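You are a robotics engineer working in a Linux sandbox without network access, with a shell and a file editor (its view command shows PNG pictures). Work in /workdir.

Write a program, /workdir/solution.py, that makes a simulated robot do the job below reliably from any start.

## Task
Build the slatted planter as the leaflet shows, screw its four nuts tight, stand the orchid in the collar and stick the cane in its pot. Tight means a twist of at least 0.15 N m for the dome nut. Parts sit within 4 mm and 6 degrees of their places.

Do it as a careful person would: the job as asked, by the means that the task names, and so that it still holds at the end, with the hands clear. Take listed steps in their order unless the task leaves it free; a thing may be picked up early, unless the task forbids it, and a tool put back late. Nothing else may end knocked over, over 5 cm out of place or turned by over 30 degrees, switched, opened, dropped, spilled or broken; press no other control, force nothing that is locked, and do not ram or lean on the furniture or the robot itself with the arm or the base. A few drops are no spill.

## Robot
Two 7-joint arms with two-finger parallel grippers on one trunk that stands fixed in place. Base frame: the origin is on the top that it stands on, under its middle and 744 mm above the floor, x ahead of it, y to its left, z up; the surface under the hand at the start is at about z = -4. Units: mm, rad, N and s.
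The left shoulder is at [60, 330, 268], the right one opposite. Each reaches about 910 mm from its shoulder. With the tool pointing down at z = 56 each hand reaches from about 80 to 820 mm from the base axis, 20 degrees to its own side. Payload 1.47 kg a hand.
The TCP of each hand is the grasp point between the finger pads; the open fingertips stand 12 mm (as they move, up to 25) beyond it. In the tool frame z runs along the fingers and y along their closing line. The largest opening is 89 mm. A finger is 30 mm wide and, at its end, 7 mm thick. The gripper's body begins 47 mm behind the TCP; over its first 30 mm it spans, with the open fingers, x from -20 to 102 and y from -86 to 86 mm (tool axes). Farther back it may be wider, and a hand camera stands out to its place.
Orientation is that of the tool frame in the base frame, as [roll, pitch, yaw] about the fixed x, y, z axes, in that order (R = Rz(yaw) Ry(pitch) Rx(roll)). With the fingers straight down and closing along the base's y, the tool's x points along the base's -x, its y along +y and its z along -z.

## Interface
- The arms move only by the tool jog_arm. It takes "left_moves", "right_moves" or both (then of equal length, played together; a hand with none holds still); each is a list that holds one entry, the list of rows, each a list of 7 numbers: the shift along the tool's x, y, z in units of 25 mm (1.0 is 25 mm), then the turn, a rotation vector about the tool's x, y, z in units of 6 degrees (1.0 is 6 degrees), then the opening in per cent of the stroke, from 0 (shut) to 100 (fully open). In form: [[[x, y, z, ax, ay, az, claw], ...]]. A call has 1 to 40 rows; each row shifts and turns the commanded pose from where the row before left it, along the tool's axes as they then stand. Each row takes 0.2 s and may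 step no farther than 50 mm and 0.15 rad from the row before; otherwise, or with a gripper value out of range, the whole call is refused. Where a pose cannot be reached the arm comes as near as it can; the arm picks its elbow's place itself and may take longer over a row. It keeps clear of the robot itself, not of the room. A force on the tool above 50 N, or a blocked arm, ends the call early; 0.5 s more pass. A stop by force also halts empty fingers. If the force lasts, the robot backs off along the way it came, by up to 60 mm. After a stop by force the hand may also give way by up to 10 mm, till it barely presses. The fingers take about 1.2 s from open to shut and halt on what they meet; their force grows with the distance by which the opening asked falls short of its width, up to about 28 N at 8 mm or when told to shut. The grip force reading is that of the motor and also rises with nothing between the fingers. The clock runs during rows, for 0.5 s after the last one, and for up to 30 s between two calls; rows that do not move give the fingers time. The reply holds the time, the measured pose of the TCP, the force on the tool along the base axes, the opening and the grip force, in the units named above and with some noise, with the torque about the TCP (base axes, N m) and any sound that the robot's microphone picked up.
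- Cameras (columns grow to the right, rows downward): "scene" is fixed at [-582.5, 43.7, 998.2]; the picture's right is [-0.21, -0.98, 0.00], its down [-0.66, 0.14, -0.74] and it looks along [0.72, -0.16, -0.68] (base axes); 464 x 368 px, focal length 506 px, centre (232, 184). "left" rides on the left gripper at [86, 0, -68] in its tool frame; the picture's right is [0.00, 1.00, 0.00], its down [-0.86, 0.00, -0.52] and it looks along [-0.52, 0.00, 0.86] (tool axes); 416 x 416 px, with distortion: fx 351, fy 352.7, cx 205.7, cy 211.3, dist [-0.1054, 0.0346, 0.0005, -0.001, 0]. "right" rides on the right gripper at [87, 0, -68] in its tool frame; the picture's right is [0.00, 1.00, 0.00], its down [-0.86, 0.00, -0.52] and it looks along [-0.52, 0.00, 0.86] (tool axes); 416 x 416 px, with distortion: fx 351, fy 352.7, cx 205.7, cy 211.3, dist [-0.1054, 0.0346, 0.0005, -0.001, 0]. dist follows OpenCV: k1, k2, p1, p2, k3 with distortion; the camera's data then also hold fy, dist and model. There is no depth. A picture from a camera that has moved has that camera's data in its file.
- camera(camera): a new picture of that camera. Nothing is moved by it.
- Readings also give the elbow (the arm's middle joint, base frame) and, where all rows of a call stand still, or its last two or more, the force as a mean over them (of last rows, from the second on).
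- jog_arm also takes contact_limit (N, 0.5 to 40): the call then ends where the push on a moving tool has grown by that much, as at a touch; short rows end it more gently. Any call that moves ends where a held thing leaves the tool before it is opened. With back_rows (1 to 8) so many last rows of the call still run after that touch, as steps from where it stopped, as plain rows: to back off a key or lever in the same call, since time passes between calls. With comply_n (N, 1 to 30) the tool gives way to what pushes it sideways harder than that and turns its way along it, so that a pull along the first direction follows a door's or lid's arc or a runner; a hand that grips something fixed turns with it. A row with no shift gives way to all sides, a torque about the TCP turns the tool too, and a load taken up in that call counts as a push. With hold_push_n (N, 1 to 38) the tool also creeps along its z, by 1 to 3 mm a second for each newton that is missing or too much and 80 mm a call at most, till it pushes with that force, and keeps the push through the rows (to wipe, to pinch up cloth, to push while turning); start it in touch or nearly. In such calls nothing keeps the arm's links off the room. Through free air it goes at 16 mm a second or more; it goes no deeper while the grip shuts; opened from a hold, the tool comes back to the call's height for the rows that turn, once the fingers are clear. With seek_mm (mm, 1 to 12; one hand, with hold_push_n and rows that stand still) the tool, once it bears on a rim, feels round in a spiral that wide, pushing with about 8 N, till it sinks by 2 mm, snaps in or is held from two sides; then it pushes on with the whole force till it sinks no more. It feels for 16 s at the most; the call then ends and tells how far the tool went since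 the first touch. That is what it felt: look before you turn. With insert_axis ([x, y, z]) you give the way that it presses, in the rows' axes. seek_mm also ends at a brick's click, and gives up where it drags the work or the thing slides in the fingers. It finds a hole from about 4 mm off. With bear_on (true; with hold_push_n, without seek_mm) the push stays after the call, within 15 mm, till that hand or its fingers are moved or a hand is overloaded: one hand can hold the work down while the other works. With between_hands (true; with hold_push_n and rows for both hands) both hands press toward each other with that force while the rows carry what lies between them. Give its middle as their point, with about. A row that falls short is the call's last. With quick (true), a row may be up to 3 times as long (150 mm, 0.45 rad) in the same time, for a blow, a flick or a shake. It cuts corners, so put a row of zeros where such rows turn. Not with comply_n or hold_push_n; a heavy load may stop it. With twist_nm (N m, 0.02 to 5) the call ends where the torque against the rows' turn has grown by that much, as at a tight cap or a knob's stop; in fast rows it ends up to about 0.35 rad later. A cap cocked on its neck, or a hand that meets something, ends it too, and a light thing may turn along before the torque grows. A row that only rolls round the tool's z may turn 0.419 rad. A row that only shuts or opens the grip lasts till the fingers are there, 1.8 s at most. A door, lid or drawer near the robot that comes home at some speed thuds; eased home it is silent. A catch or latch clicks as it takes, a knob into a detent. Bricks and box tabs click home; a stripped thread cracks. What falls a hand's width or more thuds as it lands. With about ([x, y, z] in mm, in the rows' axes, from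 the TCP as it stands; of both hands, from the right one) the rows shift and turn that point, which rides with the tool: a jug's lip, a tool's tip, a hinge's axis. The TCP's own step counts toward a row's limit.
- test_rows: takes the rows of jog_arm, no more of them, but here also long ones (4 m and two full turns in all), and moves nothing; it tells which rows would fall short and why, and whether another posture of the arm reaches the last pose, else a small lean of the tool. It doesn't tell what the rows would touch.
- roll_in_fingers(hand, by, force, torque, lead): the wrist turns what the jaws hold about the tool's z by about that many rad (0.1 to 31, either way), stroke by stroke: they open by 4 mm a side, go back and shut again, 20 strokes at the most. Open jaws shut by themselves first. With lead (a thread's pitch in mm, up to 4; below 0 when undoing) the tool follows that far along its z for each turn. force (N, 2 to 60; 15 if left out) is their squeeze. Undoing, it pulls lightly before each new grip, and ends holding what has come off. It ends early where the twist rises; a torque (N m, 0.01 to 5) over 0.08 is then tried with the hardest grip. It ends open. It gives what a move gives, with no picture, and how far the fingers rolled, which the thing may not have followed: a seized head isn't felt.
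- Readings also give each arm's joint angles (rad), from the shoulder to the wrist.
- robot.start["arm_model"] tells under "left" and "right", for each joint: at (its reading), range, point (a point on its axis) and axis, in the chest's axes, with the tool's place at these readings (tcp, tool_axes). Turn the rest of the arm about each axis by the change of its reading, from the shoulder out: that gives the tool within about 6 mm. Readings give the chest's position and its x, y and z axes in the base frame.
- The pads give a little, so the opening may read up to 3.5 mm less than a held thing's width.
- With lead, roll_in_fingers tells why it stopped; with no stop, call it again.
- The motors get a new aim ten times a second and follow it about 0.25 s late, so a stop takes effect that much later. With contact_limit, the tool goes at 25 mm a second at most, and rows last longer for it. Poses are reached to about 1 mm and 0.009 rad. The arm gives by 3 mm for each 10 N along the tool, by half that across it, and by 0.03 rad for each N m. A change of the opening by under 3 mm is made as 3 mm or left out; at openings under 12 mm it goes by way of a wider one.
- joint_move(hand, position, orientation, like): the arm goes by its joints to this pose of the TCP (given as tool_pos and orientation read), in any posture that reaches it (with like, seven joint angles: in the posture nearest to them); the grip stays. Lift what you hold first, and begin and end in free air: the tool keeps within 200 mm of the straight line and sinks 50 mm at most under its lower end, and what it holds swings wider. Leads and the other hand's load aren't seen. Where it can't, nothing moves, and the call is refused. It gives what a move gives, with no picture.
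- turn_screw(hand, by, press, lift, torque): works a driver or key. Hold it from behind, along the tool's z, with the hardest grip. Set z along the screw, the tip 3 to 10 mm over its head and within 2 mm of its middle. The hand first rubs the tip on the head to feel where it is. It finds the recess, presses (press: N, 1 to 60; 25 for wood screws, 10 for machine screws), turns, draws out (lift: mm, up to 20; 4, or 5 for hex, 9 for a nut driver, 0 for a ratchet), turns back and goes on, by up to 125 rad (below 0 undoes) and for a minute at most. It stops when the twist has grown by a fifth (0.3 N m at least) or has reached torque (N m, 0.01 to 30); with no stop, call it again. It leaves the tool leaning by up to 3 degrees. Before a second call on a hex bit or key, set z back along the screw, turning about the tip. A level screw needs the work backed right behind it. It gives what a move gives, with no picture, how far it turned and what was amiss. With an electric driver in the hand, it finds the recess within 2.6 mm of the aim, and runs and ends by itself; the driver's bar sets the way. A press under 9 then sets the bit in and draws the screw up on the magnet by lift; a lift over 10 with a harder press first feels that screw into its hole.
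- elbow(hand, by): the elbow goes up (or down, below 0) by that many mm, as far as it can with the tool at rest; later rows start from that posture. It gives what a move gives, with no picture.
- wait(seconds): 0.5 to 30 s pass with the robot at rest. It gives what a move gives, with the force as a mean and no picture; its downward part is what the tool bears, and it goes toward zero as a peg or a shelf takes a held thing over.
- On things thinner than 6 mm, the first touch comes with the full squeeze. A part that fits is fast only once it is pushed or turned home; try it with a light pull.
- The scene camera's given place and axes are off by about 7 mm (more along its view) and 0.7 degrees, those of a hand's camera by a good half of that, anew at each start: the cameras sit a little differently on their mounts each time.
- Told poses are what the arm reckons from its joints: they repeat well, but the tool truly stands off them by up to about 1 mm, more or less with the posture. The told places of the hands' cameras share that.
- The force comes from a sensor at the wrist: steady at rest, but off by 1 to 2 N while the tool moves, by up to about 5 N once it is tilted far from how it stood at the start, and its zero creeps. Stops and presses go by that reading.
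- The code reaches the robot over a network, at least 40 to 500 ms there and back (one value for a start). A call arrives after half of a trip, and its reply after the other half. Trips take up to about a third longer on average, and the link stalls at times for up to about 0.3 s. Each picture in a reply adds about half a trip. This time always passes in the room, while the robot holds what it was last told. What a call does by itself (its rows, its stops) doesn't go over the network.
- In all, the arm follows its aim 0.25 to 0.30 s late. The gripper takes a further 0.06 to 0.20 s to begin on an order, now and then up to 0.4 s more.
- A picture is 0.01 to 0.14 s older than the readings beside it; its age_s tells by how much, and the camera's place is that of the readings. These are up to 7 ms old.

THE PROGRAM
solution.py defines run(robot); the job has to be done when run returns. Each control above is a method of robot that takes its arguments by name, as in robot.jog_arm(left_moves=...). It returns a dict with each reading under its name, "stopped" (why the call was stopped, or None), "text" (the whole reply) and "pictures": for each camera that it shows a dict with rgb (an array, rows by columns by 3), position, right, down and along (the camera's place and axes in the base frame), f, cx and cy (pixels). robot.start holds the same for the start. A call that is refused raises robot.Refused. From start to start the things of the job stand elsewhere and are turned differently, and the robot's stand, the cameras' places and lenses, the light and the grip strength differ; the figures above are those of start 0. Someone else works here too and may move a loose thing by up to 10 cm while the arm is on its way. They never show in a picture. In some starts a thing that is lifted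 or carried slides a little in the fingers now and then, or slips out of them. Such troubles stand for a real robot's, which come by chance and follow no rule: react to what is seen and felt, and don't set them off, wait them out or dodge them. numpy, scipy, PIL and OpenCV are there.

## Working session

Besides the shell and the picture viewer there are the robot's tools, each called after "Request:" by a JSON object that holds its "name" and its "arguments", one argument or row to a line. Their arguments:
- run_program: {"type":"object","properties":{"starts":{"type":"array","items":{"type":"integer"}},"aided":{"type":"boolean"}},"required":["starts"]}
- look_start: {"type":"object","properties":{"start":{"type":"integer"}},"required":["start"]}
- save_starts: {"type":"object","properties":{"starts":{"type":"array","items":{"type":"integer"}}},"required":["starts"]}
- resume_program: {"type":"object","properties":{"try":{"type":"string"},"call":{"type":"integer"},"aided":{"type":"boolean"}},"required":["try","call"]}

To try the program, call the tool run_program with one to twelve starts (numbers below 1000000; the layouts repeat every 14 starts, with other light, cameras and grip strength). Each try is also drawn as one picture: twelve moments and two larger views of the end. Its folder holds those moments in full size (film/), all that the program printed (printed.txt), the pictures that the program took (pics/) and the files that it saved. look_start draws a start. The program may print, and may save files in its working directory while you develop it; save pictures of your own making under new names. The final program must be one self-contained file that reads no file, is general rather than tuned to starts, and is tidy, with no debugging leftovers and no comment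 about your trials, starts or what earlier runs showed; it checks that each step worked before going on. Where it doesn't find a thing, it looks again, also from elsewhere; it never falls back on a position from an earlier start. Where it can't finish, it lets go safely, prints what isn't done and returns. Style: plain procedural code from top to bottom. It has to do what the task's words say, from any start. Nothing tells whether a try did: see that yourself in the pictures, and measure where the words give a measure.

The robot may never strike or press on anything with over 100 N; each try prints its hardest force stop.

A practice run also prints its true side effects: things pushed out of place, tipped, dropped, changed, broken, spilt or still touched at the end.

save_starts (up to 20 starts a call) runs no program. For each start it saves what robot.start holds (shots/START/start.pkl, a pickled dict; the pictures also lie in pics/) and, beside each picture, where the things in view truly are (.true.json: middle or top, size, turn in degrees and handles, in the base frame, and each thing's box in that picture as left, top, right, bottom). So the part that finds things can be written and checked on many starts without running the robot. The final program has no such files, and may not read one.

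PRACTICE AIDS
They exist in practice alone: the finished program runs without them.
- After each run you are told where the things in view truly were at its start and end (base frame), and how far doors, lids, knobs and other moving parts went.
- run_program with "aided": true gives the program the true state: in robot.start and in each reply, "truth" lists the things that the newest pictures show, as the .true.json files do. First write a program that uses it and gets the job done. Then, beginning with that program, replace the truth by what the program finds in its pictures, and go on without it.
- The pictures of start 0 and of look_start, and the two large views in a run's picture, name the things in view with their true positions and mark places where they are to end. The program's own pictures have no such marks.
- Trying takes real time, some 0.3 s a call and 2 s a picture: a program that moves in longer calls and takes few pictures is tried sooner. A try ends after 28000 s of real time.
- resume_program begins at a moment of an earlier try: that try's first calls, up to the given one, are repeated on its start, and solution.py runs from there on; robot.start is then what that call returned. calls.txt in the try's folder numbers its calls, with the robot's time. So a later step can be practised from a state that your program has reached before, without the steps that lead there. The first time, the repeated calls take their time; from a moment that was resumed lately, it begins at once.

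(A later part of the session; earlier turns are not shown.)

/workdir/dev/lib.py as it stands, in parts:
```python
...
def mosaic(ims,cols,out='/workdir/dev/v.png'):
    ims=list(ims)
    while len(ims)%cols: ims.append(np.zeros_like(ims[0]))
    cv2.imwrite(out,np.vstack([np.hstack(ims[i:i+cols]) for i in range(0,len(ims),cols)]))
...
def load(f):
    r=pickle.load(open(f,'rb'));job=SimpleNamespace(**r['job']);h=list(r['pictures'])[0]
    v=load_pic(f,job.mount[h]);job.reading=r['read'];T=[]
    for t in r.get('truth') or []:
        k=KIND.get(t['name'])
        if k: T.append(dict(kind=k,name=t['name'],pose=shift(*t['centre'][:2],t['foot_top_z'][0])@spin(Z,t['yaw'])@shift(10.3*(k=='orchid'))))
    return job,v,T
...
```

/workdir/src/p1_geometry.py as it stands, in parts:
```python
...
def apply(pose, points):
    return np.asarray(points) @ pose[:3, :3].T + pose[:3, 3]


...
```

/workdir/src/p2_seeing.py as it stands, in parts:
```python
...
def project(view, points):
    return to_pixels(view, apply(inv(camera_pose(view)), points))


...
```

```bash
cd /workdir && awk '/^STEP 11/,/Trouble/' runs/020_start36/printed.txt | sed 's/STOP stopped in row \([0-9]*\).*/STOP\1/; s/{.contact_limit.: 3}/CL/' | awk '/#298 pic/,/#314 /' | cut -c1-170; cd dev; cat > t41.py <<'E'
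from lib import *
ims=[]
for s,n in [(36,295),(36,298),(36,308),(36,372),(26,514),(27,378),(37,347),(37,372),(29,615),(39,316)]:
    job,v,T=load(f'/workdir/runs/020_start{s}/v{n:04d}.pkl')
    u=project(v,apply(v.tool,[[0,0,22]]))[0].astype(int)
    im=cv2.resize(v.lens['rgb'][u[1]-70:u[1]+70,u[0]-70:u[0]+70],(320,320),interpolation=cv2.INTER_CUBIC)[::-1,::-1,::-1].copy()
    cv2.putText(im,f'{s} {n}',(5,20),0,.6,(0,0,255),2);ims.append(im)
mosaic(ims,5)
E
python3 t41.py
```

```text
  #298 pic
  fit nut (542.8 -15.9 123.3 h37.5 t0.1) d[ 0.3  -0.22  1.59 -0.04  0.09  0.  ] share 0.96 [0.1s]
  fit frame (468.7 -45.4 -10.4 h157.5 t0.2) d[ 0.19  0.36 -0.63  0.08 -0.13  0.  ] share 0.87 [0.5s]
  #299 576s jog_a r [541.3 -14.7 124.4] F [-0.2, 0.2, -0.5] M [-0.03, -0.03, 0.03] q7 -0.565 w 21.3 22.6 q    
  glide err [ 0.06 -0.15 -0.74] [0.03 0.07 0.13] [0.0s]
  #300 578s jog_a r [541.7 -14.7 119.5] F [-0.1, 0.4, -0.2] M [-0.04, -0.05, 0.02] q7 -0.565 w 21.3 23.2 q  CL  
  glide err [ 0.46 -0.15  0.06] [0.03 0.07 0.13] [0.0s]
  #301 579s jog_a r [541.7 -14.7 119.5] F [-0.2, 0.3, 0.3] M [-0.04, -0.03, 0.03] q7 -0.565 w 21.3 23.3 q  CL STOP3
  glide err [ 0.46 -0.15  8.91] [0.03 0.07 0.13] [0.0s]
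  #302 581s jog_a r [541.3 -14.2 141.1] F [-0.3, 0.1, -0.5] M [-0.01, -0.04, 0.02] q7 -0.565 w 21.3 22.9 q    
  glide err [-0.4   0.5  -0.04] [-0. -0.  0.] [0.0s]
  #303 pic
  fit nut (541.9 -13.9 114.2 h37.4 t0.1) d[ 0.52  0.66  0.11 -0.02  0.02  0.  ] share 1.00 [0.1s]
  fit frame (468.6 -44.8 -10.3 h157.4 t0.0) d[ 0.24 -0.55  0.09 -0.02 -0.04 -0.08] share 0.82 [0.4s]
  #304 582s jog_a r [541.1 -15.3 125.2] F [-0.2, 0.4, -0.3] M [-0.05, -0.01, 0.03] q7 -0.565 w 21.3 23.2 q    
  glide err [-0.16 -0.4   0.07] [ 0.02 -0.01  0.1 ] [0.0s]
  #305 584s jog_a r [541.6 -15.  119.5] F [0.4, 0.1, -0.5] M [-0.02, 0.05, 0.03] q7 -0.565 w 21.3 23.0 q  CL  
  glide err [ 0.34 -0.1   0.07] [0.21 0.04 0.05] [0.0s]
  #306 585s jog_a r [541.6 -15.  119.5] F [0.1, 0.1, 0.4] M [-0.02, 0.03, 0.02] q7 -0.565 w 21.3 23.6 q  CL STOP3
  glide err [ 0.34 -0.1   8.95] [0.14 0.04 0.05] [0.0s]
  #307 587s jog_a r [541.3 -15.  140.9] F [-0.4, 0.2, -0.4] M [-0.03, -0.06, 0.02] q7 -0.565 w 21.3 23.2 q    
  glide err [-0.3   0.   -0.23] [-0.11 -0.06 -0.  ] [0.0s]
  #308 pic
  fit nut (541.9 -14.2 114.2 h37.4 t0.0) d[ 0.3   0.36  0.18 -0.01  0.01  0.  ] share 1.00 [0.1s]
  fit frame (469.5 -44.0 -10.1 h157.4 t0.1) d[-0.5  -0.99  0.19 -0.08  0.11 -0.03] share 0.80 [0.4s]
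  #309 589s jog_a r [541.5 -14.7 125.1] F [-0.2, 0.3, -0.2] M [-0.03, -0.02, 0.02] q7 -0.564 w 21.3 23.0 q    
  glide err [-0.61 -0.01 -0.04] [ 0.02 -0.02  0.01] [0.0s]
  #310 590s jog_a r [542.1 -14.6 119.5] F [-0.5, -0.5, 0.5] M [-0.06, 0.02, 0.04] q7 -0.564 w 21.3 22.8 q  CL  
  glide err [-0.01  0.09  0.06] [ 0.08 -0.08  0.01] [0.0s]
  #311 592s jog_a r [542.  -14.6 119.5] F [0.0, 0.1, 0.3] M [-0.05, 0.0, 0.03] q7 -0.564 w 21.3 23.1 q  CL STOP4
  glide err [-0.11  0.09  8.92] [ 0.08 -0.02  0.01] [0.0s]
  #312 594s jog_a r [541.2 -14.1 141.5] F [-0.2, 0.2, -0.5] M [-0.03, -0.03, 0.0] q7 -0.559 w 21.3 22.8 q    
  glide err [-0.8   0.5   0.36] [-0.46 -0.06 -0.  ] [0.0s]
Trouble with a nut: the nut does not go into its place
STEP 11 a nut call 342 real 976s
  best_hold 2.89 right (544.0 159.0 -10.2 h0.0 t0.0) pick 1.35 grasp (0.0 0.0 27.8 h-120.0 t0.0) [0.1s]
  #343 654s joint l [145.5 649.3 429.8] F [-0.3, -0.2, -0.7] M [0.03, -0.06, 0.01] q7 0.065 w 88.8 0.0 q [-1.12 -0.44 -0.13  1.87 -0.06  1.7   0.07]   
  travel err [ 0.09  0.54 -0.2 ] [0.0s]
  #344 655s jog_a r [ 145.4 -648.8  429.8] F [-0.2, 0.1, -0.2] M [-0.01, -0.01, 0.01] q7 0.066 w 59.9 0.0 q    
  #345 658s joint r [ 608.7 -225.4  360. ] F [-0.1, 0.1, 0.1] M [-0.02, -0.01, 0.02] q7 -0.257 w 59.9 0.0 q [ 0.18  0.31  0.02  1.26 -0.01  1.57 -0.26]   
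  #346 660s joint r [543.2 157.6 102.5] F [-0.1, 0.4, -0.4] M [-0.04, -0.01, 0.03] q7 -0.257 w 59.9 0.1 q [ 0.78  0.92  0.01  1.03 -0.01  1.2  -0.26]   
  travel err [-0.8  -1.4  -0.02] [0.2s]
  #347 pic
  fit nut (543.2 160.5 -10.3 h0.0 t0.0) d[-0.8   1.52 -0.05 -0.   -0.    0.  ] share 0.92 [0.1s]
  #348 663s jog_a r [543.4 159.1 102.5] F [-0.2, 0.1, 0.0] M [-0.01, -0.02, 0.02] q7 -0.253 w 36.1 0.0 q    
  #349 664s jog_a r [543.1 160.8  48. ] F [0.4, -0.1, 0.4] M [0.02, 0.07, 0.02] q7 -0.248 w 36.1 0.0 q    
  glide err [-0.1   0.28  0.52] [0.09 0.11 0.01] [0.0s]
  #350 667s jog_a r [542.6 160.5  17.7] F [-0.3, 0.0, -0.2] M [0.01, -0.03, 0.01] q7 -0.248 w 36.1 0.1 q  {'contact_limit': 5}  
  glide err [-0.6  -0.02  0.22] [0.09 0.   0.01] [0.0s]
  #351 668s jog_a r [542.6 160.6  18. ] F [-0.1, 0.1, 0.1] M [0.0, 0.0, 0.01] q7 -0.248 w 22.7 22.7 q    
  #352 670s jog_a r [543.  160.3  62.8] F [-0.2, 0.0, -0.4] M [0.0, -0.02, 0.01] q7 -0.246 w 22.7 23.0 q    
  glide err [-0.2  -0.22  0.32] [0.09 0.   0.01] [0.0s]
  #353 pic
  fit nut (543.1 160.1 35.3 h-0.0 t0.0) d[-0.53 -0.11  0.74  0.01 -0.02  0.  ] share 1.00 [0.1s]
  #354 672s joint r [555.8  75.3 162.6] F [0.0, 0.3, -0.6] M [-0.07, 0.0, 0.01] q7 -0.396 w 22.7 23.1 q [ 0.62  0.65  0.09  1.31 -0.06  1.18 -0.4 ]   
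  #355 673s joint r [542.8 -14.1 149.1] F [0.0, 0.2, -0.4] M [-0.03, 0.02, 0.01] q7 -0.56 w 22.7 23.0 q [ 0.5   0.43  0.09  1.7  -0.04  1.01 -0.56]   
  travel err [-0.04  0.24 -0.29] [0.1s]
  #356 pic
  fit nut (543.0 -13.7 122.2 h6.8 t0.1) d[ 0.17  0.49  0.64 -0.05  0.03 -0.  ] share 1.00 [0.1s]
  fit frame (469.8 -44.6 -10.7 h157.0 t0.1) d[-0.58  0.31  0.17 -0.09  0.11 -0.02] share 0.80 [0.4s]
  #357 675s jog_a r [542.7 -15.2 125.1] F [-0.2, 0.2, -0.3] M [-0.03, -0.04, 0.02] q7 -0.559 w 22.7 22.6 q    
  glide err [-0.36  0.02  0.4 ] [-0.01 -0.04  0.19] [0.0s]
  #358 677s jog_a r [543.1 -15.  119.6] F [0.2, 0.3, 0.4] M [-0.02, -0.03, 0.02] q7 -0.559 w 22.4 22.4 q  CL STOP5
  glide err [0.04 0.22 0.6 ] [-0.01 -0.04  0.19] [0.0s]
  #359 678s jog_a r [542.2 -15.4 120.9] F [-0.9, -0.1, -3.2] M [-0.01, -0.06, 0.01] q7 -0.565 w 22.4 22.5 q    
  glide err [-0.49 -0.52 -1.7 ] [-0.01 -0.16 -0.38] [0.0s]
  #360 679s jog_a r [542.5 -15.  120. ] F [0.0, 0.6, 1.9] M [-0.01, -0.01, 0.01] q7 -0.565 w 21.3 22.8 q  CL  
  glide err [-0.19 -0.12  1.  ] [-0.06  0.07 -0.38] [0.0s]
  #361 680s jog_a r [542.9 -14.7 119.9] F [-0.2, -0.1, 0.8] M [0.0, -0.01, 0.01] q7 -0.565 w 21.3 23.1 q  CL STOP4
  glide err [ 0.21  0.18 10.7 ] [-0.01 -0.04 -0.32] [0.0s]
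  #362 682s jog_a r [542.4 -15.1 140.9] F [-0.2, 0.0, -0.5] M [0.01, -0.01, 0.02] q7 -0.567 w 21.3 22.7 q    
  glide err [-0.5 -0.4  0.2] [ 0.   -0.   -0.06] [0.0s]
  #363 pic
  fit nut (543.2 -14.3 114.1 h7.4 t0.1) d[ 0.66  0.39  0.05 -0.01  0.05  0.  ] share 1.00 [0.1s]
  fit frame (469.3 -44.6 -10.6 h156.9 t0.2) d[ 0.48  0.28  0.09 -0.17  0.1  -0.11] share 0.84 [0.4s]
  #364 684s jog_a r [541.8 -16.3 124.7] F [-0.3, -0.1, -0.3] M [0.01, -0.02, 0.01] q7 -0.559 w 21.3 23.7 q    
  glide err [-0.13 -0.4  -0.04] [ 0.03 -0.07  0.09] [0.0s]
  #365 685s jog_a r [542.  -16.1 123.5] F [-0.3, -0.3, 0.5] M [0.02, 0.0, 0.02] q7 -0.559 w 21.3 23.0 q  CL STOP4
  glide err [ 0.07 -0.2   4.46] [ 0.03 -0.07  0.09] [0.0s]
  #366 686s jog_a r [541.  -15.6 126.3] F [-0.3, -0.2, -0.6] M [0.03, -0.03, 0.02] q7 -0.557 w 21.3 23.2 q    
  glide err [-0.56 -0.04 -0.2 ] [ 0.03 -0.07 -0.03] [0.0s]
  #367 688s jog_a r [541.5 -15.8 119.7] F [0.1, 0.3, 0.7] M [-0.03, 0.02, 0.02] q7 -0.555 w 21.3 22.8 q  CL STOP7
  glide err [-0.06 -0.24  0.66] [ 0.03 -0.18 -0.03] [0.0s]
  #368 689s jog_a r [541.5 -16.8 120.6] F [-0.6, -0.2, -3.4] M [0.0, -0.06, 0.03] q7 -0.562 w 21.3 22.7 q    
  glide err [-0.49 -0.19 -2.1 ] [0.03 0.33 0.08] [0.0s]
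  #369 691s jog_a r [542.1 -16.3 119.8] F [-0.5, -0.1, 0.5] M [-0.01, -0.02, 0.02] q7 -0.562 w 21.3 22.9 q  CL  
  glide err [0.11 0.31 0.76] [ 0.03  0.33 -0.03] [0.0s]
  #370 692s jog_a r [542.1 -16.3 119.8] F [-0.2, 0.0, 0.2] M [0.01, -0.02, 0.02] q7 -0.562 w 21.3 23.0 q  CL STOP3
  glide err [ 0.11  0.31 10.33] [ 0.03  0.33 -0.03] [0.0s]
  #371 694s jog_a r [542.1 -16.5 140.9] F [-0.2, 0.0, -0.7] M [0.0, -0.02, 0.02] q7 -0.564 w 21.3 22.4 q    
  glide err [ 0.   -0.2   0.16] [-0.    0.11 -0.  ] [0.0s]
  #372 pic
  fit nut (541.0 -14.0 113.8 h6.9 t0.4) d[-1.85  1.75 -0.24 -0.12 -0.11 -0.  ] share 0.44 [0.1s]
  fit nut (547.8 -12.6 106.6 h6.9 t1.0) d[ 5.12  2.21 -7.5  -0.77  1.17  0.  ] share 0.52 [0.1s]
Trouble with a nut: the nut does not show in the fingers
STEP 11 a nut call 401 real 1162s
  best_hold 2.89 right (520.0 159.0 -10.2 h0.0 t0.0) pick 1.36 grasp (0.0 0.0 27.8 h-120.0 t0.0) [0.1s]
  #402 751s joint l [145.3 648.9 429.8] F [-0.2, -0.5, -0.6] M [0.07, -0.05, 0.01] q7 0.063 w 88.8 0.0 q [-1.11 -0.44 -0.14  1.88 -0.06  1.7   0.06]   
  travel err [-0.11  0.14 -0.2 ] [0.0s]
  #403 752s jog_a r [ 145.1 -648.7  429.8] F [-0.3, 0.0, -0.2] M [0.02, -0.04, 0.01] q7 0.063 w 59.6 0.1 q    
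  #404 755s joint r [ 529.3 -440.9  359.6] F [-0.2, 0.3, 0.0] M [-0.03, -0.02, 0.01] q7 -0.098 w 59.6 0.2 q [-0.4   0.02  0.17  1.64 -0.    1.48 -0.1 ]   
  #405 758s joint r [520.4 157.9 102.4] F [-0.3, -0.1, -0.2] M [0.02, -0.03, 0.02] q7 -0.199 w 59.6 0.0 q [ 0.76  0.83  0.08  1.19 -0.07  1.13 -0.2 ]   
  travel err [ 0.4  -1.1  -0.12] [0.1s]
  #406 pic
  fit nut (519.7 160.1 -10.0 h-0.0 t0.0) d[-0.33  1.06  0.2  -0.    0.   -0.  ] share 0.88 [0.1s]
  #407 760s jog_a r [520.  159.4 102.3] F [-0.3, 0.0, -0.3] M [0.01, -0.04, 0.01] q7 -0.197 w 35.6 0.0 q    
  #408 762s jog_a r [520.  160.   47.3] F [0.0, 0.0, -0.2] M [0.02, 0.01, 0.01] q7 -0.192 w 35.6 0.0 q    
  glide err [ 0.33 -0.06 -0.42] [-0.02  0.11  0.07] [0.0s]
  #409 764s jog_a r [519.6 160.8  18. ] F [-0.2, 0.1, -0.1] M [0.01, -0.02, 0.02] q7 -0.188 w 35.6 0.0 q  {'contact_limit': 5}  
  glide err [-0.07  0.74  0.28] [-0.02  0.11  0.07] [0.0s]
  #410 766s jog_a r [519.6 160.7  18.1] F [-0.2, 0.1, 0.0] M [-0.01, -0.03, 0.02] q7 -0.188 w 21.3 23.1 q    
  #411 768s jog_a r [519.7 159.7  63. ] F [-0.1, -0.1, -0.9] M [0.04, -0.01, 0.01] q7 -0.19 w 21.3 22.6 q    
  glide err [ 0.03 -0.36  0.28] [-0.02  0.11  0.07] [0.0s]
  #412 pic
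  fit nut (520.1 158.9 34.7 h0.0 t0.0) d[ 0.34 -0.17 -0.15  0.03  0.   -0.  ] share 0.96 [0.1s]
  #413 770s joint r [541.   74.3 160.3] F [-0.3, -0.1, -0.4] M [0.03, -0.02, 0.01] q7 -0.372 w 21.3 22.9 q [ 0.63  0.6   0.1   1.4  -0.06  1.14 -0.37]   
  #414 772s joint r [541.5 -16.2 148. ] F [-0.2, 0.1, -0.6] M [0.0, -0.03, 0.02] q7 -0.548 w 21.3 23.0 q [ 0.5   0.42  0.09  1.72 -0.05  1.   -0.55]   
  travel err [ 0.1   0.68 -0.47] [0.1s]
  #415 pic
  fit nut (541.9 -16.5 120.9 h6.5 t0.4) d[-0.11  0.6   1.2  -0.09  0.03  0.  ] share 1.00 [0.1s]
  fit frame (468.6 -46.0 -10.6 h156.6 t0.1) d[-0.71 -0.34  1.19 -0.13  0.08 -0.01] share 0.79 [0.4s]
  #416 774s jog_a r [541.8 -16.1 124.7] F [-0.2, -0.1, -0.6] M [0.03, -0.02, 0.01] q7 -0.55 w 21.3 22.8 q    
  glide err [-0.05  0.61 -0.28] [-0.07  0.1   0.13] [0.0s]
  #417 777s jog_a r [542.  -15.8 119.6] F [1.1, 1.5, 1.2] M [0.06, -0.01, 0.01] q7 -0.55 w 21.3 23.1 q  CL  
  glide err [0.15 0.91 0.32] [-0.07  0.21  0.13] [0.0s]
  #418 778s jog_a r [542.  -15.9 119.6] F [0.3, 0.4, 0.7] M [0.1, -0.04, 0.01] q7 -0.55 w 21.3 22.9 q  CL STOP4
  glide err [0.15 0.81 9.43] [-0.07  0.21  0.13] [0.0s]
  #419 780s jog_a r [541.6 -16.5 141.8] F [0.1, 0.2, -0.4] M [0.0, 0.01, 0.02] q7 -0.552 w 21.3 22.9 q    
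  glide err [-0.4  -0.6   0.82] [-0.   -0.11 -0.  ] [0.0s]
  #420 pic
  fit nut (542.3 -16.1 114.6 h6.5 t0.1) d[ 0.39  0.5  -0.16  0.01  0.01 -0.  ] share 0.92 [0.1s]
  fit frame (469.0 -45.6 -10.9 h156.4 t0.2) d[-0.25 -0.56 -0.3  -0.15  0.14 -0.21] share 0.80 [0.5s]
  #421 782s jog_a r [541.6 -18.  125.5] F [-0.2, 0.0, -0.3] M [0.02, -0.02, 0.0] q7 -0.553 w 21.3 22.9 q    
  glide err [-0.47 -0.91  0.66] [ 0.   -0.01 -0.07] [0.0s]
  #422 784s jog_a r [541.9 -17.8 123.4] F [-0.7, -0.2, 0.4] M [0.01, -0.05, 0.02] q7 -0.552 w 21.3 23.0 q  CL STOP5
  glide err [-0.17 -0.71  4.26] [ 0.06 -0.06 -0.07] [0.0s]
  #423 785s jog_a r [541.5 -16.2 126.4] F [-0.3, -0.1, -0.7] M [0.03, -0.04, 0.02] q7 -0.55 w 21.3 23.2 q    
  glide err [-0.21  0.55  0.  ] [ 0.06 -0.06 -0.19] [0.0s]
  #424 787s jog_a r [541.3 -17.7 119.8] F [-0.3, 0.0, 0.1] M [0.01, 0.0, 0.02] q7 -0.552 w 21.3 23.1 q  CL STOP7
  glide err [-0.41 -0.95  0.66] [ 0.13 -0.06 -0.07] [0.0s]
  #425 788s jog_a r [542.8 -16.8 122.5] F [-0.2, 0.3, -0.9] M [-0.05, -0.02, 0.01] q7 -0.55 w 21.3 22.9 q    
  glide err [ 0.66  1.   -0.3 ] [-0.06  0.11 -0.07] [0.0s]
  #426 790s jog_a r [542.9 -17.  119.8] F [-0.4, 0.1, 0.7] M [0.0, 0.01, 0.01] q7 -0.552 w 21.3 23.2 q  CL  
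  glide err [0.76 0.8  0.66] [ 0.07  0.05 -0.07] [0.0s]
  #427 791s jog_a r [542.9 -17.1 119.8] F [-0.3, 0.1, 0.5] M [0.0, -0.01, 0.01] q7 -0.552 w 21.3 22.6 q  CL STOP3
  glide err [ 0.76  0.7  10.12] [ 0.07  0.05 -0.07] [0.0s]
  #428 793s jog_a r [542.6 -17.2 140.9] F [-0.2, 0.2, -0.4] M [-0.01, -0.02, 0.0] q7 -0.553 w 21.3 23.3 q    
  glide err [-0.3  -0.1   0.06] [ 0.  0. -0.] [0.0s]
  #429 pic
  fit nut (543.3 -16.4 113.9 h6.5 t0.1) d[ 0.13  0.32  0.29 -0.01  0.01  0.  ] share 1.00 [0.1s]
  fit frame (468.8 -46.3 -10.7 h156.1 t0.2) d[-0.11  0.71  0.23 -0.12  0.11 -0.28] share 0.85 [0.4s]
  #430 794s jog_a r [541.9 -18.3 124.6] F [-0.1, 0.0, -0.4] M [0.02, -0.02, 0.01] q7 -0.543 w 21.3 22.6 q    
  glide err [-0.02  0.18 -0.18] [ 0.07 -0.02  0.05] [0.0s]
  #431 796s jog_a r [541.9 -18.6 119.8] F [-0.1, 0.5, 0.2] M [0.0, -0.03, 0.01] q7 -0.543 w 21.3 22.7 q  CL STOP5
  NEWPOS dark slat [519.0, -70.0, 23.0] -114.0 0 [148.0, 18.0, 14.0]
  NEWPOS dark slat [518.0, -70.0, 79.0] 66.0 0 [148.0, 18.0, 14.0]
  glide err [-0.02 -0.12  0.72] [ 0.06 -0.02  0.16] [0.0s]
  #432 798s jog_a r [540.6 -18.9 120.9] F [-0.1, 0.4, -0.3] M [0.01, -0.02, 0.02] q7 -0.543 w 21.3 23.5 q    
  glide err [-0.95 -0.76 -1.9 ] [ 0.07 -0.02  0.05] [0.0s]
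  #433 800s jog_a r [541.  -18.5 120. ] F [-0.2, 0.0, 0.4] M [0.0, 0.02, 0.01] q7 -0.543 w 21.3 22.7 q  CL STOP4
  glide err [-0.55 -0.36  0.92] [ 0.06 -0.02  0.16] [0.0s]
  #434 801s jog_a r [543.  -19.5 123.6] F [-0.2, 0.3, -0.4] M [-0.02, -0.03, 0.01] q7 -0.546 w 21.3 23.1 q    
  glide err [ 1.02 -0.31  0.6 ] [-0.45 -0.02 -0.35] [0.0s]
  #435 803s jog_a r [542.8 -19.  123.5] F [-0.4, 0.2, 0.3] M [-0.01, -0.03, 0.01] q7 -0.546 w 21.3 22.4 q  CL STOP4
  glide err [0.82 0.19 4.42] [-0.45 -0.02 -0.35] [0.0s]
  #436 803s jog_a r [542.1 -17.7 126.4] F [-0.4, 0.0, -0.5] M [0.02, -0.04, 0.02] q7 -0.543 w 21.3 23.0 q    
  glide err [-0.35  0.09 -0.1 ] [0.08 0.04 0.16] [0.0s]
  #437 805s jog_a r [542.6 -17.5 123.4] F [-0.6, 0.0, 0.4] M [-0.01, -0.03, 0.01] q7 -0.543 w 21.3 23.0 q  CL STOP5
  glide err [0.15 0.29 4.32] [0.08 0.04 0.16] [0.0s]
  #438 806s jog_a r [540.3 -19.3 126.2] F [-0.2, 0.2, -0.4] M [-0.01, -0.03, 0.01] q7 -0.543 w 21.3 22.8 q    
  glide err [-0.64 -0.65 -0.2 ] [0.08 0.04 0.16] [0.0s]
  #439 808s jog_a r [540.5 -19.1 119.7] F [-0.7, -0.5, 0.9] M [0.0, 0.04, 0.01] q7 -0.543 w 21.3 22.7 q  CL  
  glide err [-0.44 -0.45  0.62] [0.08 0.04 0.16] [0.0s]
  #440 809s jog_a r [540.5 -19.1 119.8] F [0.2, 0.1, 0.2] M [0.01, 0.03, 0.01] q7 -0.543 w 21.3 22.8 q  CL STOP3
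  glide err [-0.44 -0.45 10.13] [0.08 0.04 0.16] [0.0s]
  #441 811s jog_a r [540.7 -19.  140.9] F [-0.2, 0.0, -0.4] M [0.02, -0.03, 0.01] q7 -0.545 w 21.3 22.5 q    
  glide err [0.2  0.1  0.12] [-0.  0.  0.] [0.0s]
Trouble with a nut: the nut does not go into its place
STEP 11 a nut call 474 real 1419s
  best_hold 2.89 right (520.0 159.0 -10.2 h0.0 t0.0) pick 1.36 grasp (0.0 0.0 27.8 h-150.0 t0.0) [0.1s]
  #475 876s joint l [145.  648.8 429.8] F [-0.5, -0.4, -0.5] M [0.05, -0.09, 0.0] q7 0.066 w 88.8 0.0 q [-1.11 -0.44 -0.13  1.88 -0.06  1.7   0.07]   
  travel err [-0.41  0.04 -0.2 ] [0.0s]
  #476 878s jog_a r [ 144.9 -648.8  429.9] F [-0.2, 0.4, 0.0] M [-0.04, -0.02, 0.01] q7 0.063 w 59.9 0.0 q    
  #477 881s joint r [ 598.1 -213.1  359.6] F [-0.4, 0.3, 0.1] M [-0.02, -0.04, 0.01] q7 0.295 w 59.9 0.1 q [ 0.2   0.28  0.01  1.32 -0.    1.55  0.29]   
  #478 882s joint r [520.  157.6 102.3] F [-0.3, 0.6, 0.0] M [-0.08, -0.04, 0.01] q7 0.297 w 59.9 0.0 q [ 0.81  0.83  0.    1.19 -0.01  1.13  0.3 ]   
  travel err [-0.   -1.4  -0.22] [0.2s]
  #479 pic
  fit nut (519.3 159.6 -9.9 h-0.0 t0.0) d[-0.7   0.63  0.31 -0.    0.   -0.  ] share 0.87 [0.1s]
  #480 885s jog_a r [520.5 159.  102.3] F [-0.3, 0.4, 0.0] M [-0.03, -0.05, 0.0] q7 0.298 w 36.1 0.1 q    
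  #481 886s jog_a r [519.3 159.6  47.9] F [-0.4, 0.3, 0.1] M [-0.02, -0.05, 0.01] q7 0.302 w 36.1 0.0 q    
  glide err [ 0.   -0.03  0.07] [-0.09  0.23  0.09] [0.0s]
  #482 889s jog_a r [519.9 159.5  18. ] F [-0.2, 0.1, 0.2] M [0.01, -0.02, 0.01] q7 0.302 w 36.1 0.0 q  {'contact_limit': 5}  
  glide err [ 0.6  -0.13  0.17] [-0.09  0.23  0.09] [0.0s]
  #483 891s jog_a r [520.  159.6  18.1] F [-0.2, 0.2, 0.4] M [0.0, -0.02, 0.01] q7 0.302 w 22.7 23.0 q    
  #484 893s jog_a r [519.3 159.5  63.2] F [-0.1, 0.0, -0.5] M [0.02, -0.02, 0.01] q7 0.302 w 22.7 23.0 q    
  glide err [ 0.   -0.13  0.37] [-0.09  0.11  0.09] [0.0s]
  #485 pic
  fit nut (518.8 158.7 34.5 h-0.0 t0.1) d[ 0.24 -0.8  -0.63  0.06 -0.05  0.  ] share 0.96 [0.1s]
  #486 895s joint r [542.3  71.9 162.7] F [-0.3, 0.1, -0.3] M [0.02, -0.04, 0.0] q7 -0.117 w 22.7 23.3 q [ 0.65  0.59  0.06  1.41 -0.04  1.14 -0.12]   
  #487 896s joint r [540.4 -18.9 149.5] F [-0.3, 0.2, -0.5] M [0.0, -0.03, 0.01] q7 -0.536 w 22.7 23.1 q [ 0.49  0.42  0.1   1.72 -0.05  1.01 -0.54]   
  travel err [-0.25  0.15  0.06] [0.1s]
  #488 pic
  fit nut (540.5 -19.7 122.1 h35.8 t0.5) d[ 0.27  0.14  1.26 -0.03  0.06  0.  ] share 1.00 [0.1s]
  fit frame (467.3 -47.3 -10.4 h156.0 t0.1) d[-0.55 -0.33  0.45 -0.05  0.11  0.12] share 0.83 [0.5s]
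  #489 898s jog_a r [541.4 -18.1 125.1] F [-0.3, 0.1, -0.1] M [0.02, -0.04, 0.01] q7 -0.541 w 22.7 23.0 q    
  glide err [ 0.4   0.09 -0.43] [0.1  0.06 0.24] [0.0s]
  #490 900s jog_a r [541.  -18.2 120. ] F [-0.9, -0.1, 0.6] M [-0.06, -0.03, 0.01] q7 -0.539 w 22.7 22.7 q  CL  
  glide err [ 0.   -0.01  0.17] [0.22 0.06 0.24] [0.0s]
  #491 901s jog_a r [541.  -18.2 120. ] F [-0.3, 0.5, 0.5] M [-0.05, -0.03, 0.0] q7 -0.539 w 22.7 22.9 q  CL STOP4
  glide err [ 0.   -0.01  9.13] [0.22 0.06 0.24] [0.0s]
  #492 903s jog_a r [541.1 -18.4 142.1] F [0.0, 0.2, -0.4] M [0.0, 0.0, 0.0] q7 -0.543 w 22.7 23.5 q    
  glide err [ 0.1  -0.2   0.57] [-0.13  0.11 -0.  ] [0.0s]
  #493 pic
  fit nut (541.5 -18.0 114.7 h35.8 t0.2) d[ 0.68  0.63  0.01 -0.01  0.02 -0.  ] share 0.88 [0.1s]
  fit frame (467.3 -46.6 -10.7 h156.6 t0.2) d[ 0.29 -0.62 -0.37 -0.12  0.11  0.58] share 0.83 [0.4s]
  #494 904s jog_a r [541.1 -17.8 125. ] F [-0.2, 0.3, -0.3] M [-0.01, -0.04, 0.01] q7 -0.546 w 22.7 22.7 q    
  glide err [ 0.59 -0.13 -0.15] [-0.48 -0.07 -0.26] [0.0s]
  #495 906s jog_a r [540.8 -17.6 120.5] F [-0.1, -0.4, 1.4] M [-0.01, 0.04, 0.01] q7 -0.546 w 21.3 23.3 q  CL  
  glide err [0.29 0.07 1.05] [-0.37 -0.07 -0.26] [0.0s]
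  #496 907s jog_a r [540.8 -17.6 120.5] F [0.4, 0.3, 0.5] M [-0.01, 0.01, 0.0] q7 -0.546 w 21.3 23.2 q  CL STOP3
  glide err [ 0.29  0.07 10.91] [-0.37 -0.07 -0.26] [0.0s]
  #497 909s jog_a r [540.6 -17.6 141.2] F [-0.3, 0.1, -0.4] M [0.02, -0.03, 0.0] q7 -0.548 w 21.3 22.9 q    
  glide err [-0.2   0.    0.05] [-0.11  0.    0.  ] [0.0s]
  #498 pic
  fit nut (541.3 -16.8 113.9 h36.9 t0.5) d[ 0.47  0.42  0.07 -0.    0.   -0.  ] share 0.94 [0.1s]
  fit frame (467.3 -46.9 -10.3 h156.2 t0.2) d[-0.07  0.29  0.4  -0.11  0.12 -0.42] share 0.81 [0.5s]
  #499 911s jog_a r [540.3 -19.3 125. ] F [-0.3, 0.1, -0.4] M [0.01, -0.05, 0.01] q7 -0.546 w 21.3 23.3 q    
  glide err [-0.25 -0.18 -0.47] [ 0.03 -0.07 -0.17] [0.0s]
  #500 912s jog_a r [540.7 -19.5 124.1] F [-0.7, 0.1, 0.6] M [-0.01, -0.05, 0.01] q7 -0.546 w 21.3 23.0 q  CL STOP4
  glide err [ 0.15 -0.38  4.33] [ 0.03 -0.07 -0.17] [0.0s]
  #501 913s jog_a r [539.5 -19.  126.9] F [-0.1, 0.1, -0.5] M [0.0, 0.0, 0.01] q7 -0.536 w 21.3 22.5 q    
  glide err [-0.68 -0.22 -0.2 ] [ 0.03 -0.07  0.35] [0.0s]
  #502 915s jog_a r [539.2 -18.6 120.2] F [0.3, 0.8, 0.3] M [-0.02, -0.06, 0.01] q7 -0.534 w 21.3 23.1 q  CL STOP7
  NEWPOS pale slat [487.0, 4.0, 65.0] 156.0 0 [148.0, 18.0, 14.0]
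  NEWPOS pale slat [443.0, -99.0, 37.0] -24.0 0 [148.0, 18.0, 14.0]
  NEWPOS pale slat [443.0, -98.0, 65.0] 157.0 0 [148.0, 18.0, 14.0]
  NEWPOS dark slat [517.0, -70.0, 51.0] 66.0 0 [148.0, 18.0, 14.0]
  glide err [-0.98  0.18  0.43] [ 0.03 -0.07  0.35] [0.0s]
  #503 916s jog_a r [541.2 -19.8 122.4] F [-0.7, -0.2, -0.9] M [0.01, -0.03, 0.0] q7 -0.546 w 21.3 23.0 q    
  NEWPOS pale slat [490.0, 3.0, 37.0] -24.0 0 [148.0, 18.0, 14.0]
  glide err [ 0.59  0.02 -0.8 ] [-0.08 -0.02 -0.17] [0.0s]
  #504 918s jog_a r [541.  -19.5 120.3] F [-0.5, -0.1, 0.4] M [0.0, 0.0, 0.0] q7 -0.546 w 21.3 23.2 q  CL  
  glide err [0.39 0.32 0.53] [ 0.03 -0.02 -0.17] [0.0s]
  #505 919s jog_a r [541.  -19.5 120.3] F [-0.4, 0.0, 0.2] M [0.02, -0.03, 0.0] q7 -0.546 w 21.3 23.0 q  CL STOP3
  glide err [0.39 0.32 9.86] [ 0.03 -0.02 -0.17] [0.0s]
  #506 920s jog_a r [541.  -19.7 141.2] F [-0.3, -0.1, -0.3] M [0.03, -0.02, 0.01] q7 -0.548 w 21.3 22.8 q    
  glide err [ 0.   -0.2  -0.27] [-0.  0.  0.] [0.0s]
Trouble with a nut: the nut does not go into its place
```

View /workdir/dev/v.png

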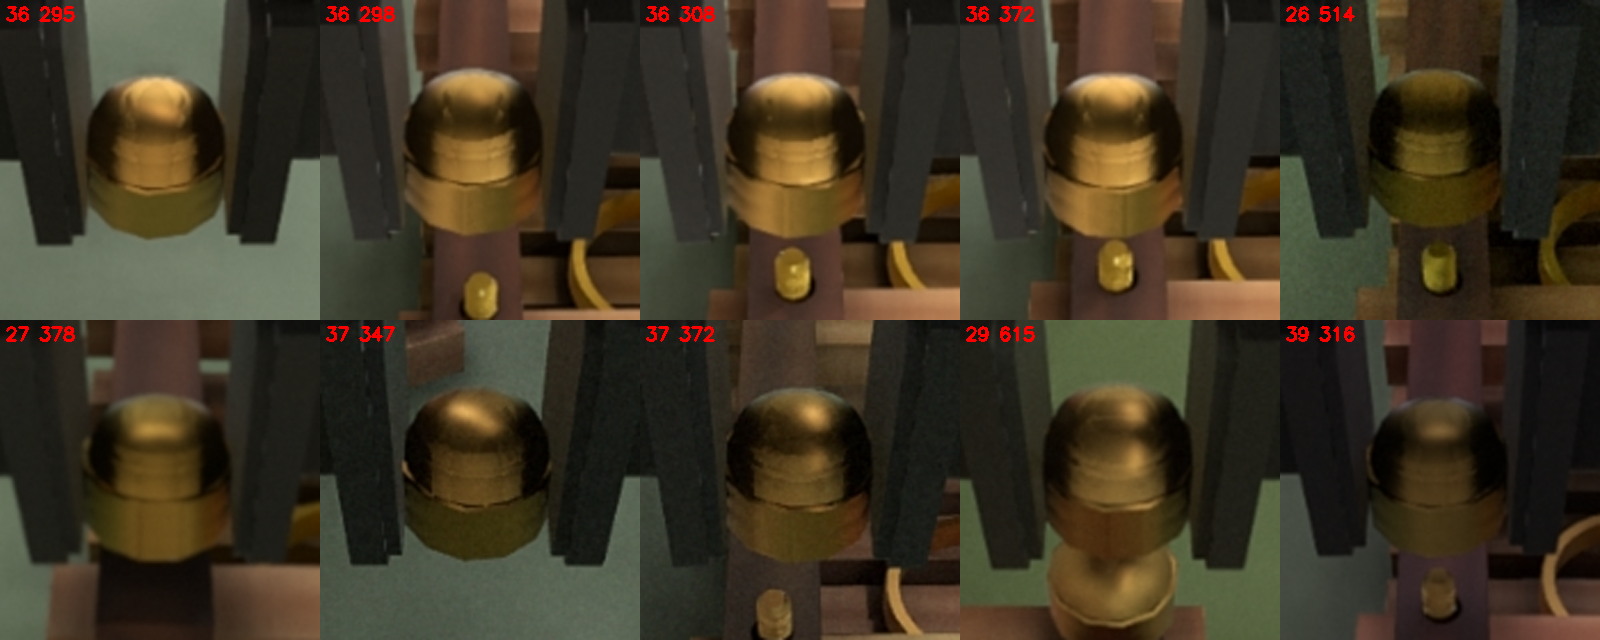

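```bash
cd /workdir && cat > dev/lg.sh <<'E'
# lg.sh run from to [width]
awk -v a=$2 -v b=$3 '/^  #/{n=substr($1,2)+0} n>=a&&n<=b' /workdir/runs/$1/printed.txt | grep -v -E '^  (glide|travel) err|^TRUTH' | sed -E 's/STOP stopped in row ([0-9]+) \([a-z]+ hand\): the ([a-z]+).*/STOP\1 \2/; s/\{.contact_limit.: ([0-9]+)\}/CL\1/; s/ q +(\[[^]]*\])? +/ /; s/ [0-9]+s (jog_a|joint)/ \1/; s/ +/ /g; s/ \[[0-9.]+s\]//' | cut -c1-${4:-150}
E
bash dev/lg.sh 020_start29 284 400 | grep -v NEWPOS.*slat | awk 'NR<22 || /twist|fit|NEWPOS|Trouble|pic/' | head -80
```

```text
 #284 pic
 fit nut (380.8 -286.3 126.4 h-59.2 t0.3) d[ 0.28 -0.68 0.57 -0.01 0.07 0. ] share 0.74
 fit frame (360.2 -210.3 -5.5 h60.4 t0.1) d[ 0.32 -0.84 1.15 -0.06 -0.03 -0.08] share 0.87
 #285 jog_a r [ 381.7 -285.5 130.5] F [0.2, 0.0, 0.3] M [0.02, 0.03, 0.0] q7 0.651 w 22.0 27.8 
 #286 jog_a r [ 382.5 -285.3 128. ] F [0.1, 0.0, 0.6] M [0.02, 0.05, 0.0] q7 0.651 w 21.2 28.2 CL3 STOP5 force
 #287 jog_a r [ 381.2 -285.6 130.9] F [0.3, -0.1, 0.3] M [0.03, 0.05, 0.0] q7 0.667 w 21.2 28.0 
 #288 jog_a r [ 381.1 -286.7 124.2] F [0.7, -0.9, -0.4] M [0.11, -0.04, 0.01] q7 0.661 w 21.2 27.7 CL3 
 #289 jog_a r [ 381.3 -286.6 124.2] F [0.0, -0.5, 0.6] M [0.11, -0.02, 0.01] q7 0.661 w 21.2 27.8 CL3 STOP3 force
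 #290 jog_a l [145. 648.4 429.8] F [-0.3, 0.3, -0.1] M [-0.06, -0.05, 0.01] q7 0.063 w 0.0 22.3 
 #291 joint l [595.4 449.1 241. ] F [-0.7, 0.2, 0.5] M [-0.05, -0.06, -0.02] q7 0.033 w 0.0 22.2 
 #292 joint l [345.4 -78.9 156.4] F [-0.3, 0.7, -1.6] M [-0.24, -0.11, 0.01] q7 -0.007 w 0.0 22.5 
 #293 jog_a l [ 380.7 -147.2 120. ] F [-0.6, 0.6, -1.6] M [-0.22, -0.12, 0.06] q7 -0.035 w 0.0 22.7 
 #294 jog_a l [ 380.8 -146.8 114.3] F [-0.6, 0.6, -0.9] M [-0.28, -0.15, 0.05] q7 -0.04 w 0.0 22.7 CL3 STOP8 force
 #295 jog_a l [ 380.8 -146.8 114.2] F [-0.9, 1.1, 0.8] M [-0.28, -0.14, 0.05] q7 -0.04 w 0.0 22.4 
 #296 jog_a l [ 380.8 -146.8 114.2] F [-1.5, 1.7, 2.3] M [-0.31, -0.16, 0.07] q7 -0.042 w 0.0 22.4 
 #297 jog_a l [ 380.8 -146.8 114.1] F [-1.7, 2.3, 3.7] M [-0.31, -0.15, 0.05] q7 -0.042 w 0.0 21.7 
 #298 jog_a l [ 380.9 -146.8 114. ] F [-2.5, 3.5, 6.5] M [-0.31, -0.16, 0.06] q7 -0.044 w 0.0 22.0 
 #299 jog_a r [ 382.1 -286.6 124.1] F [0.8, -0.2, 0.4] M [0.05, 0.07, 0.01] q7 2.14 w 21.2 27.8 {'twist_nm': 0.1} 
 #300 jog_a r [ 382. -286.6 124.2] F [0.3, -0.1, 0.5] M [0.03, 0.06, 0.0] q7 2.14 w 35.6 0.1 
 #301 jog_a r [ 381. -287. 123.7] F [0.3, 0.0, 0.7] M [0.02, 0.05, 0.0] q7 -2.288 w 35.6 0.1 
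 #302 jog_a r [ 381.1 -287. 123.9] F [0.4, -0.5, 0.6] M [0.01, 0.05, 0.0] q7 -2.285 w 21.2 28.0 
 #303 jog_a r [ 381.1 -287.4 123.2] F [-2.4, -2.9, 4.4] M [0.01, 0.03, 0.03] q7 2.14 w 21.2 27.7 {'twist_nm': 0.1} 
 #307 jog_a r [ 380.9 -287.6 121.8] F [-2.2, -2.5, 4.3] M [0.01, 0.08, 0.03] q7 2.138 w 21.2 28.4 {'twist_nm': 0.1} 
 #311 jog_a r [ 381.4 -286.9 120.7] F [-1.0, -1.1, 4.4] M [0.15, 0.23, 0.03] q7 2.136 w 21.2 27.8 {'twist_nm': 0.1} 
 #315 jog_a r [ 381.4 -287.3 119.4] F [-2.0, -3.0, 3.8] M [-0.05, 0.06, 0.02] q7 2.14 w 21.2 28.2 {'twist_nm': 0.1} 
 #319 jog_a r [ 381. -287.5 117.3] F [-0.5, -3.1, 1.5] M [0.1, 0.22, 0.01] q7 2.142 w 21.2 28.4 {'twist_nm': 0.1} 
 #323 jog_a r [ 380.9 -287.4 116.8] F [-0.7, -3.6, 1.2] M [0.05, 0.03, 0.08] q7 2.14 w 21.2 28.3 {'twist_nm': 0.1} 
 #327 jog_a r [ 381.5 -287. 116.5] F [0.6, -0.7, 0.6] M [0.06, 0.1, -0.03] q7 0.136 w 21.2 27.9 {'twist_nm': 0.1} STOP9 torque
 #331 jog_a r [ 381.5 -287.1 116.4] F [0.3, -0.3, 0.4] M [0.02, 0.05, 0.05] q7 0.099 w 22.8 27.5 {'twist_nm': 0.25} 
 #332 jog_a r [ 381.5 -287.1 116.4] F [0.1, -0.2, 0.5] M [0.01, 0.04, 0.07] q7 0.122 w 22.8 27.4 {'twist_nm': 0.25} 
 #336 jog_a r [ 381.6 -287.3 116.4] F [0.1, -1.0, 0.6] M [0.03, 0.01, -0.04] q7 -1.388 w 22.8 28.5 {'twist_nm': 0.1} STOP4 torque
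 #340 jog_a r [ 381. -287.1 116.5] F [0.1, -0.6, 0.6] M [0.05, 0.05, 0.14] q7 -1.429 w 21.2 28.2 {'twist_nm': 0.25} 
 #341 jog_a r [ 381.2 -287.2 116.5] F [0.5, -0.5, 0.4] M [0.03, 0.08, 0.13] q7 -1.401 w 21.2 28.4 {'twist_nm': 0.25} 
 #345 jog_a r [ 381.1 -287.3 116.4] F [0.0, -0.3, 0.6] M [0.03, 0.04, -0.06] q7 -1.222 w 22.8 28.1 {'twist_nm': 0.1} STOP5 torque
 #349 jog_a r [ 380.6 -287.5 116.3] F [0.3, -0.6, 0.5] M [0.06, 0.07, 0.11] q7 -1.257 w 22.8 27.6 {'twist_nm': 0.25} 
 #350 jog_a r [ 380.6 -287.5 116.3] F [-1.1, -2.5, 1.6] M [0.01, 0.05, 0.11] q7 -1.234 w 22.8 27.4 {'twist_nm': 0.25} 
 #354 jog_a r [ 381.2 -287.6 116.4] F [-0.2, -0.8, 1.2] M [-0.01, 0.12, -0.04] q7 -0.885 w 21.6 27.7 {'twist_nm': 0.1} STOP6 torque
 NEWPOS planter frame [437.0, -231.0, 48.0] -180.0 0 [148.0, 148.0, 105.0]
 #358 jog_a r [ 380.4 -288.1 115.5] F [-0.1, -1.3, 0.7] M [-0.04, 0.11, -0.05] q7 -1.225 w 21.2 28.3 {'twist_nm': 0.25} STOP29 torque
 NEWPOS planter frame [444.0, -240.0, 48.0] 171.0 0 [148.0, 148.0, 105.0]
 NEWPOS dome nut [380.0, -287.0, 100.0] -30.0 0 [23.0, 23.0, 18.0]
 #363 pic
 fit frame (365.2 -212.5 -6.0 h55.2 t0.0) d[ 0.46 -5.46 -0.55 0.01 -0. -5.26] share 0.18
 #365 pic
 fit frame (363.7 -208.9 -5.1 h60.1 t0.0) d[ 2.95 -2.4 0.35 0.01 0.03 -0.34] share 0.18
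 #367 pic
 fit frame (364.5 -209.5 -5.3 h56.4 t0.0) d[ 2.8 -3.37 0.17 0.01 0.01 -4.02] share 0.21
 #370 pic
 fit frame (375.4 -213.5 -3.9 h59.3 t0.0) d[ 4.71 -14.83 1.58 -0. 0. -1.18] share 0.20
Trouble with a nut: the nut does not show in its place
 #375 pic
 #377 pic
 #382 pic
 #384 pic
 #386 pic
 #388 pic
 #390 pic
 #393 pic
 fit frame (360.7 -210.0 -5.8 h55.2 t0.0) d[ 0.51 -0.29 -0.38 0.01 -0. -5.25] share 0.21
 fit frame (442.7 -240.4 -5.9 h-9.0 t0.0) d[ 0.01 -0.19 -0.58 0.01 -0.01 -2.98] share 0.82
 fit orchid (422.0 -515.4 -5.2 h168.0 t0.0) d[ 0.15 -0.54 0.1 0.02 -0.02 -0. ] share 0.86
 #398 pic
 #400 pic
```

```bash
cd /workdir && for s in 26 32 35 37 39; do echo == $s; bash dev/lg.sh 020_start$s 200 1000 | grep -E "twist_nm.: 0.25|STOP[0-9]* torque|NEWPOS planter|^STEP" | sed -E 's/jog_a (.) \[[^]]*\] F \[[^]]*\]/\1/; s/.twist_nm.: //' | tr '\n' '|' | sed 's/STEP/\nSTEP/g' | grep nut | grep torque | cut -c1-420; done
```

```text
== 26
STEP 11 a nut call 264 real 799s| #324 l M [-0.03, 0.0, 0.01] q7 -2.086 w 22.4 27.5 {0.1} STOP16 torque| #328 l M [-0.03, 0.03, -0.03] q7 -1.208 w 21.6 28.0 {0.25} STOP7 torque|
STEP 12 a nut call 333 real 1636s| #397 r M [-0.07, -0.06, -0.07] q7 -0.377 w 21.1 28.3 {0.1} STOP7 torque| #401 r M [-0.06, -0.04, -0.06] q7 -0.972 w 21.1 28.2 {0.25} STOP17 torque|
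STEP 13 a nut call 406 real 2451s| #484 l M [-0.02, 0.06, -0.02] q7 2.478 w 21.1 28.0 {0.1} STOP3 torque| #488 l M [-0.03, 0.02, -0.07] q7 2.058 w 21.1 28.1 {0.25} STOP18 torque|
STEP 14 a nut call 542 real 4504s| #595 l M [-0.08, 0.08, 0.04] q7 2.066 w 21.1 27.8 {0.1} STOP3 torque| #599 l M [-0.03, 0.06, 0.06] q7 1.58 w 22.7 28.2 {0.25} | #600 l M [-0.02, 0.05, 0.06] q7 1.555 w 22.7 27.6 {0.25} | #604 l M [-0.02, 0.1, -0.01] q7 2.178 w 21.1 27.7 {0.1} STOP3 torque| #608 l M [-0.03, 0.05, 0.07] q7 1.693 w 22.7 28.3 {0.25} | #609 l M [-0.02, 0.07, 0.06] q7 1.669 w 22.7 27.5 {0.25} | #613 l M [
== 32
STEP 11 a nut call 311 real 955s| #371 r M [-0.08, 0.1, 0.08] q7 1.361 w 21.6 27.9 {0.1} STOP13 torque| #375 r M [-0.04, 0.03, -0.06] q7 0.607 w 21.3 27.9 {0.25} STOP10 torque|
STEP 12 a nut call 380 real 2238s| NEWPOS planter frame [547.0, -62.0, 52.0] 115.0 0 [148.0, 148.0, 105.0]| #435 r M [-0.09, -0.05, -0.13] q7 1.136 w 21.3 28.0 {0.1} STOP13 torque| #439 r M [-0.04, 0.03, -0.09] q7 0.546 w 21.3 27.4 {0.25} STOP19 torque|
STEP 12 a nut call 466 real 3052s| #482 r M [-0.03, 0.02, -0.09] q7 -0.002 w 22.9 27.7 {0.1} STOP2 torque| #486 r M [-0.07, 0.03, -0.12] q7 -0.998 w 21.3 27.9 {0.25} STOP3 torque|
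STEP 13 a nut call 491 real 3211s| #562 l M [0.01, 0.03, -0.08] q7 -1.464 w 21.3 27.6 {0.1} STOP13 torque| #566 l M [0.04, -0.02, 0.03] q7 -1.428 w 22.9 27.9 {0.25} | #567 l M [0.08, 0.06, 0.03] q7 -1.454 w 22.9 27.6 {0.25} | #571 l M [0.01, 0.03, -0.05] q7 0.888 w 21.3 26.9 {0.1} STOP7 torque| #575 l M [0.01, 0.06, -0.06] q7 1.553 w 21.3 28.1 {0.25} STOP14 torque|
STEP 14 a nut call 580 real 5373s| #655 l M [0.0, 0.06, -0.14] q7 0.384 w 21.3 28.1 {0.1} STOP7 torque| #659 l M [-0.01, -0.01, -0.17] q7 1.005 w 21.3 28.2 {0.25} STOP18 torque|
== 35
STEP 11 a nut call 332 real 960s| #392 r M [-0.07, 0.04, -0.09] q7 -1.293 w 21.1 27.7 {0.1} STOP3 torque| #396 r M [0.06, 0.01, -0.16] q7 -1.747 w 21.1 28.2 {0.25} STOP21 torque|
STEP 12 a nut call 401 real 2286s| #457 l M [-0.05, 0.08, -0.05] q7 -0.414 w 21.1 27.6 {0.1} STOP9 torque| #461 l M [0.02, -0.01, -0.07] q7 0.236 w 21.1 28.2 {0.25} STOP16 torque|
STEP 13 a nut call 466 real 2909s| #527 r M [0.1, -0.09, -0.08] q7 -1.611 w 21.1 27.4 {0.1} STOP3 torque| #531 r M [0.03, -0.13, -0.2] q7 -1.998 w 21.1 28.0 {0.25} STOP27 torque|
STEP 14 a nut call 536 real 5161s| #596 l M [0.05, 0.06, -0.21] q7 -1.012 w 21.1 28.0 {0.1} STOP13 torque| #600 l M [0.01, 0.03, -0.14] q7 -0.307 w 21.1 27.9 {0.25} STOP13 torque|
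== 37
STEP 11 a nut call 524 real 1517s| NEWPOS planter frame [419.0, -93.0, 49.0] 177.0 0 [148.0, 148.0, 105.0]| #582 r M [0.07, 0.04, -0.12] q7 -0.918 w 21.2 28.4 {0.1} STOP6 torque| #586 r M [-0.01, -0.02, -0.09] q7 -1.304 w 21.2 28.1 {0.25} STOP27 torque|
STEP 12 a nut call 591 real 2589s| #646 r M [-0.02, 0.02, -0.1] q7 -0.038 w 22.3 27.6 {0.1} STOP9 torque| #650 r M [0.01, 0.06, -0.24] q7 -0.848 w 21.2 27.6 {0.25} STOP11 torque|
STEP 13 a nut call 655 real 3339s| #721 l M [0.09, 0.05, -0.02] q7 -0.367 w 21.2 27.6 {0.1} STOP9 torque| #725 l M [0.11, 0.04, -0.07] q7 0.042 w 21.2 27.7 {0.25} STOP26 torque|
STEP 14 a nut call 730 real 5166s| #808 r M [-0.01, 0.04, -0.07] q7 0.066 w 21.2 28.4 {0.1} STOP10 torque| #812 r M [-0.07, -0.04, -0.17] q7 -0.302 w 21.2 27.6 {0.25} STOP27 torque|
== 39
STEP 11 a nut call 453 real 1718s| NEWPOS planter frame [374.0, -194.0, 51.0] -100.0 0 [148.0, 148.0, 105.0]| #536 r M [0.0, 0.05, -0.14] q7 0.316 w 21.1 27.4 {0.1} STOP9 torque| #540 r M [-0.01, 0.03, -0.08] q7 -0.236 w 21.1 27.7 {0.25} STOP21 torque|
STEP 12 a nut call 549 real 3309s| #615 r M [-0.02, 0.05, -0.11] q7 0.265 w 21.1 28.0 {0.1} STOP9 torque| #619 r M [-0.02, 0.1, -0.08] q7 -0.241 w 21.1 27.8 {0.25} STOP20 torque|
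STEP 13 a nut call 681 real 4386s| #735 l M [-0.05, -0.04, -0.11] q7 0.623 w 21.1 28.1 {0.1} STOP6 torque| #739 l M [-0.03, -0.09, -0.19] q7 1.11 w 21.1 27.7 {0.25} STOP23 torque|
STEP 14 a nut call 782 real 6607s| #848 l M [-0.08, -0.1, -0.12] q7 1.134 w 21.1 28.0 {0.1} STOP5 torque| #852 l M [-0.08, -0.11, -0.11] q7 1.682 w 21.1 27.9 {0.25} STOP20 torque|
```

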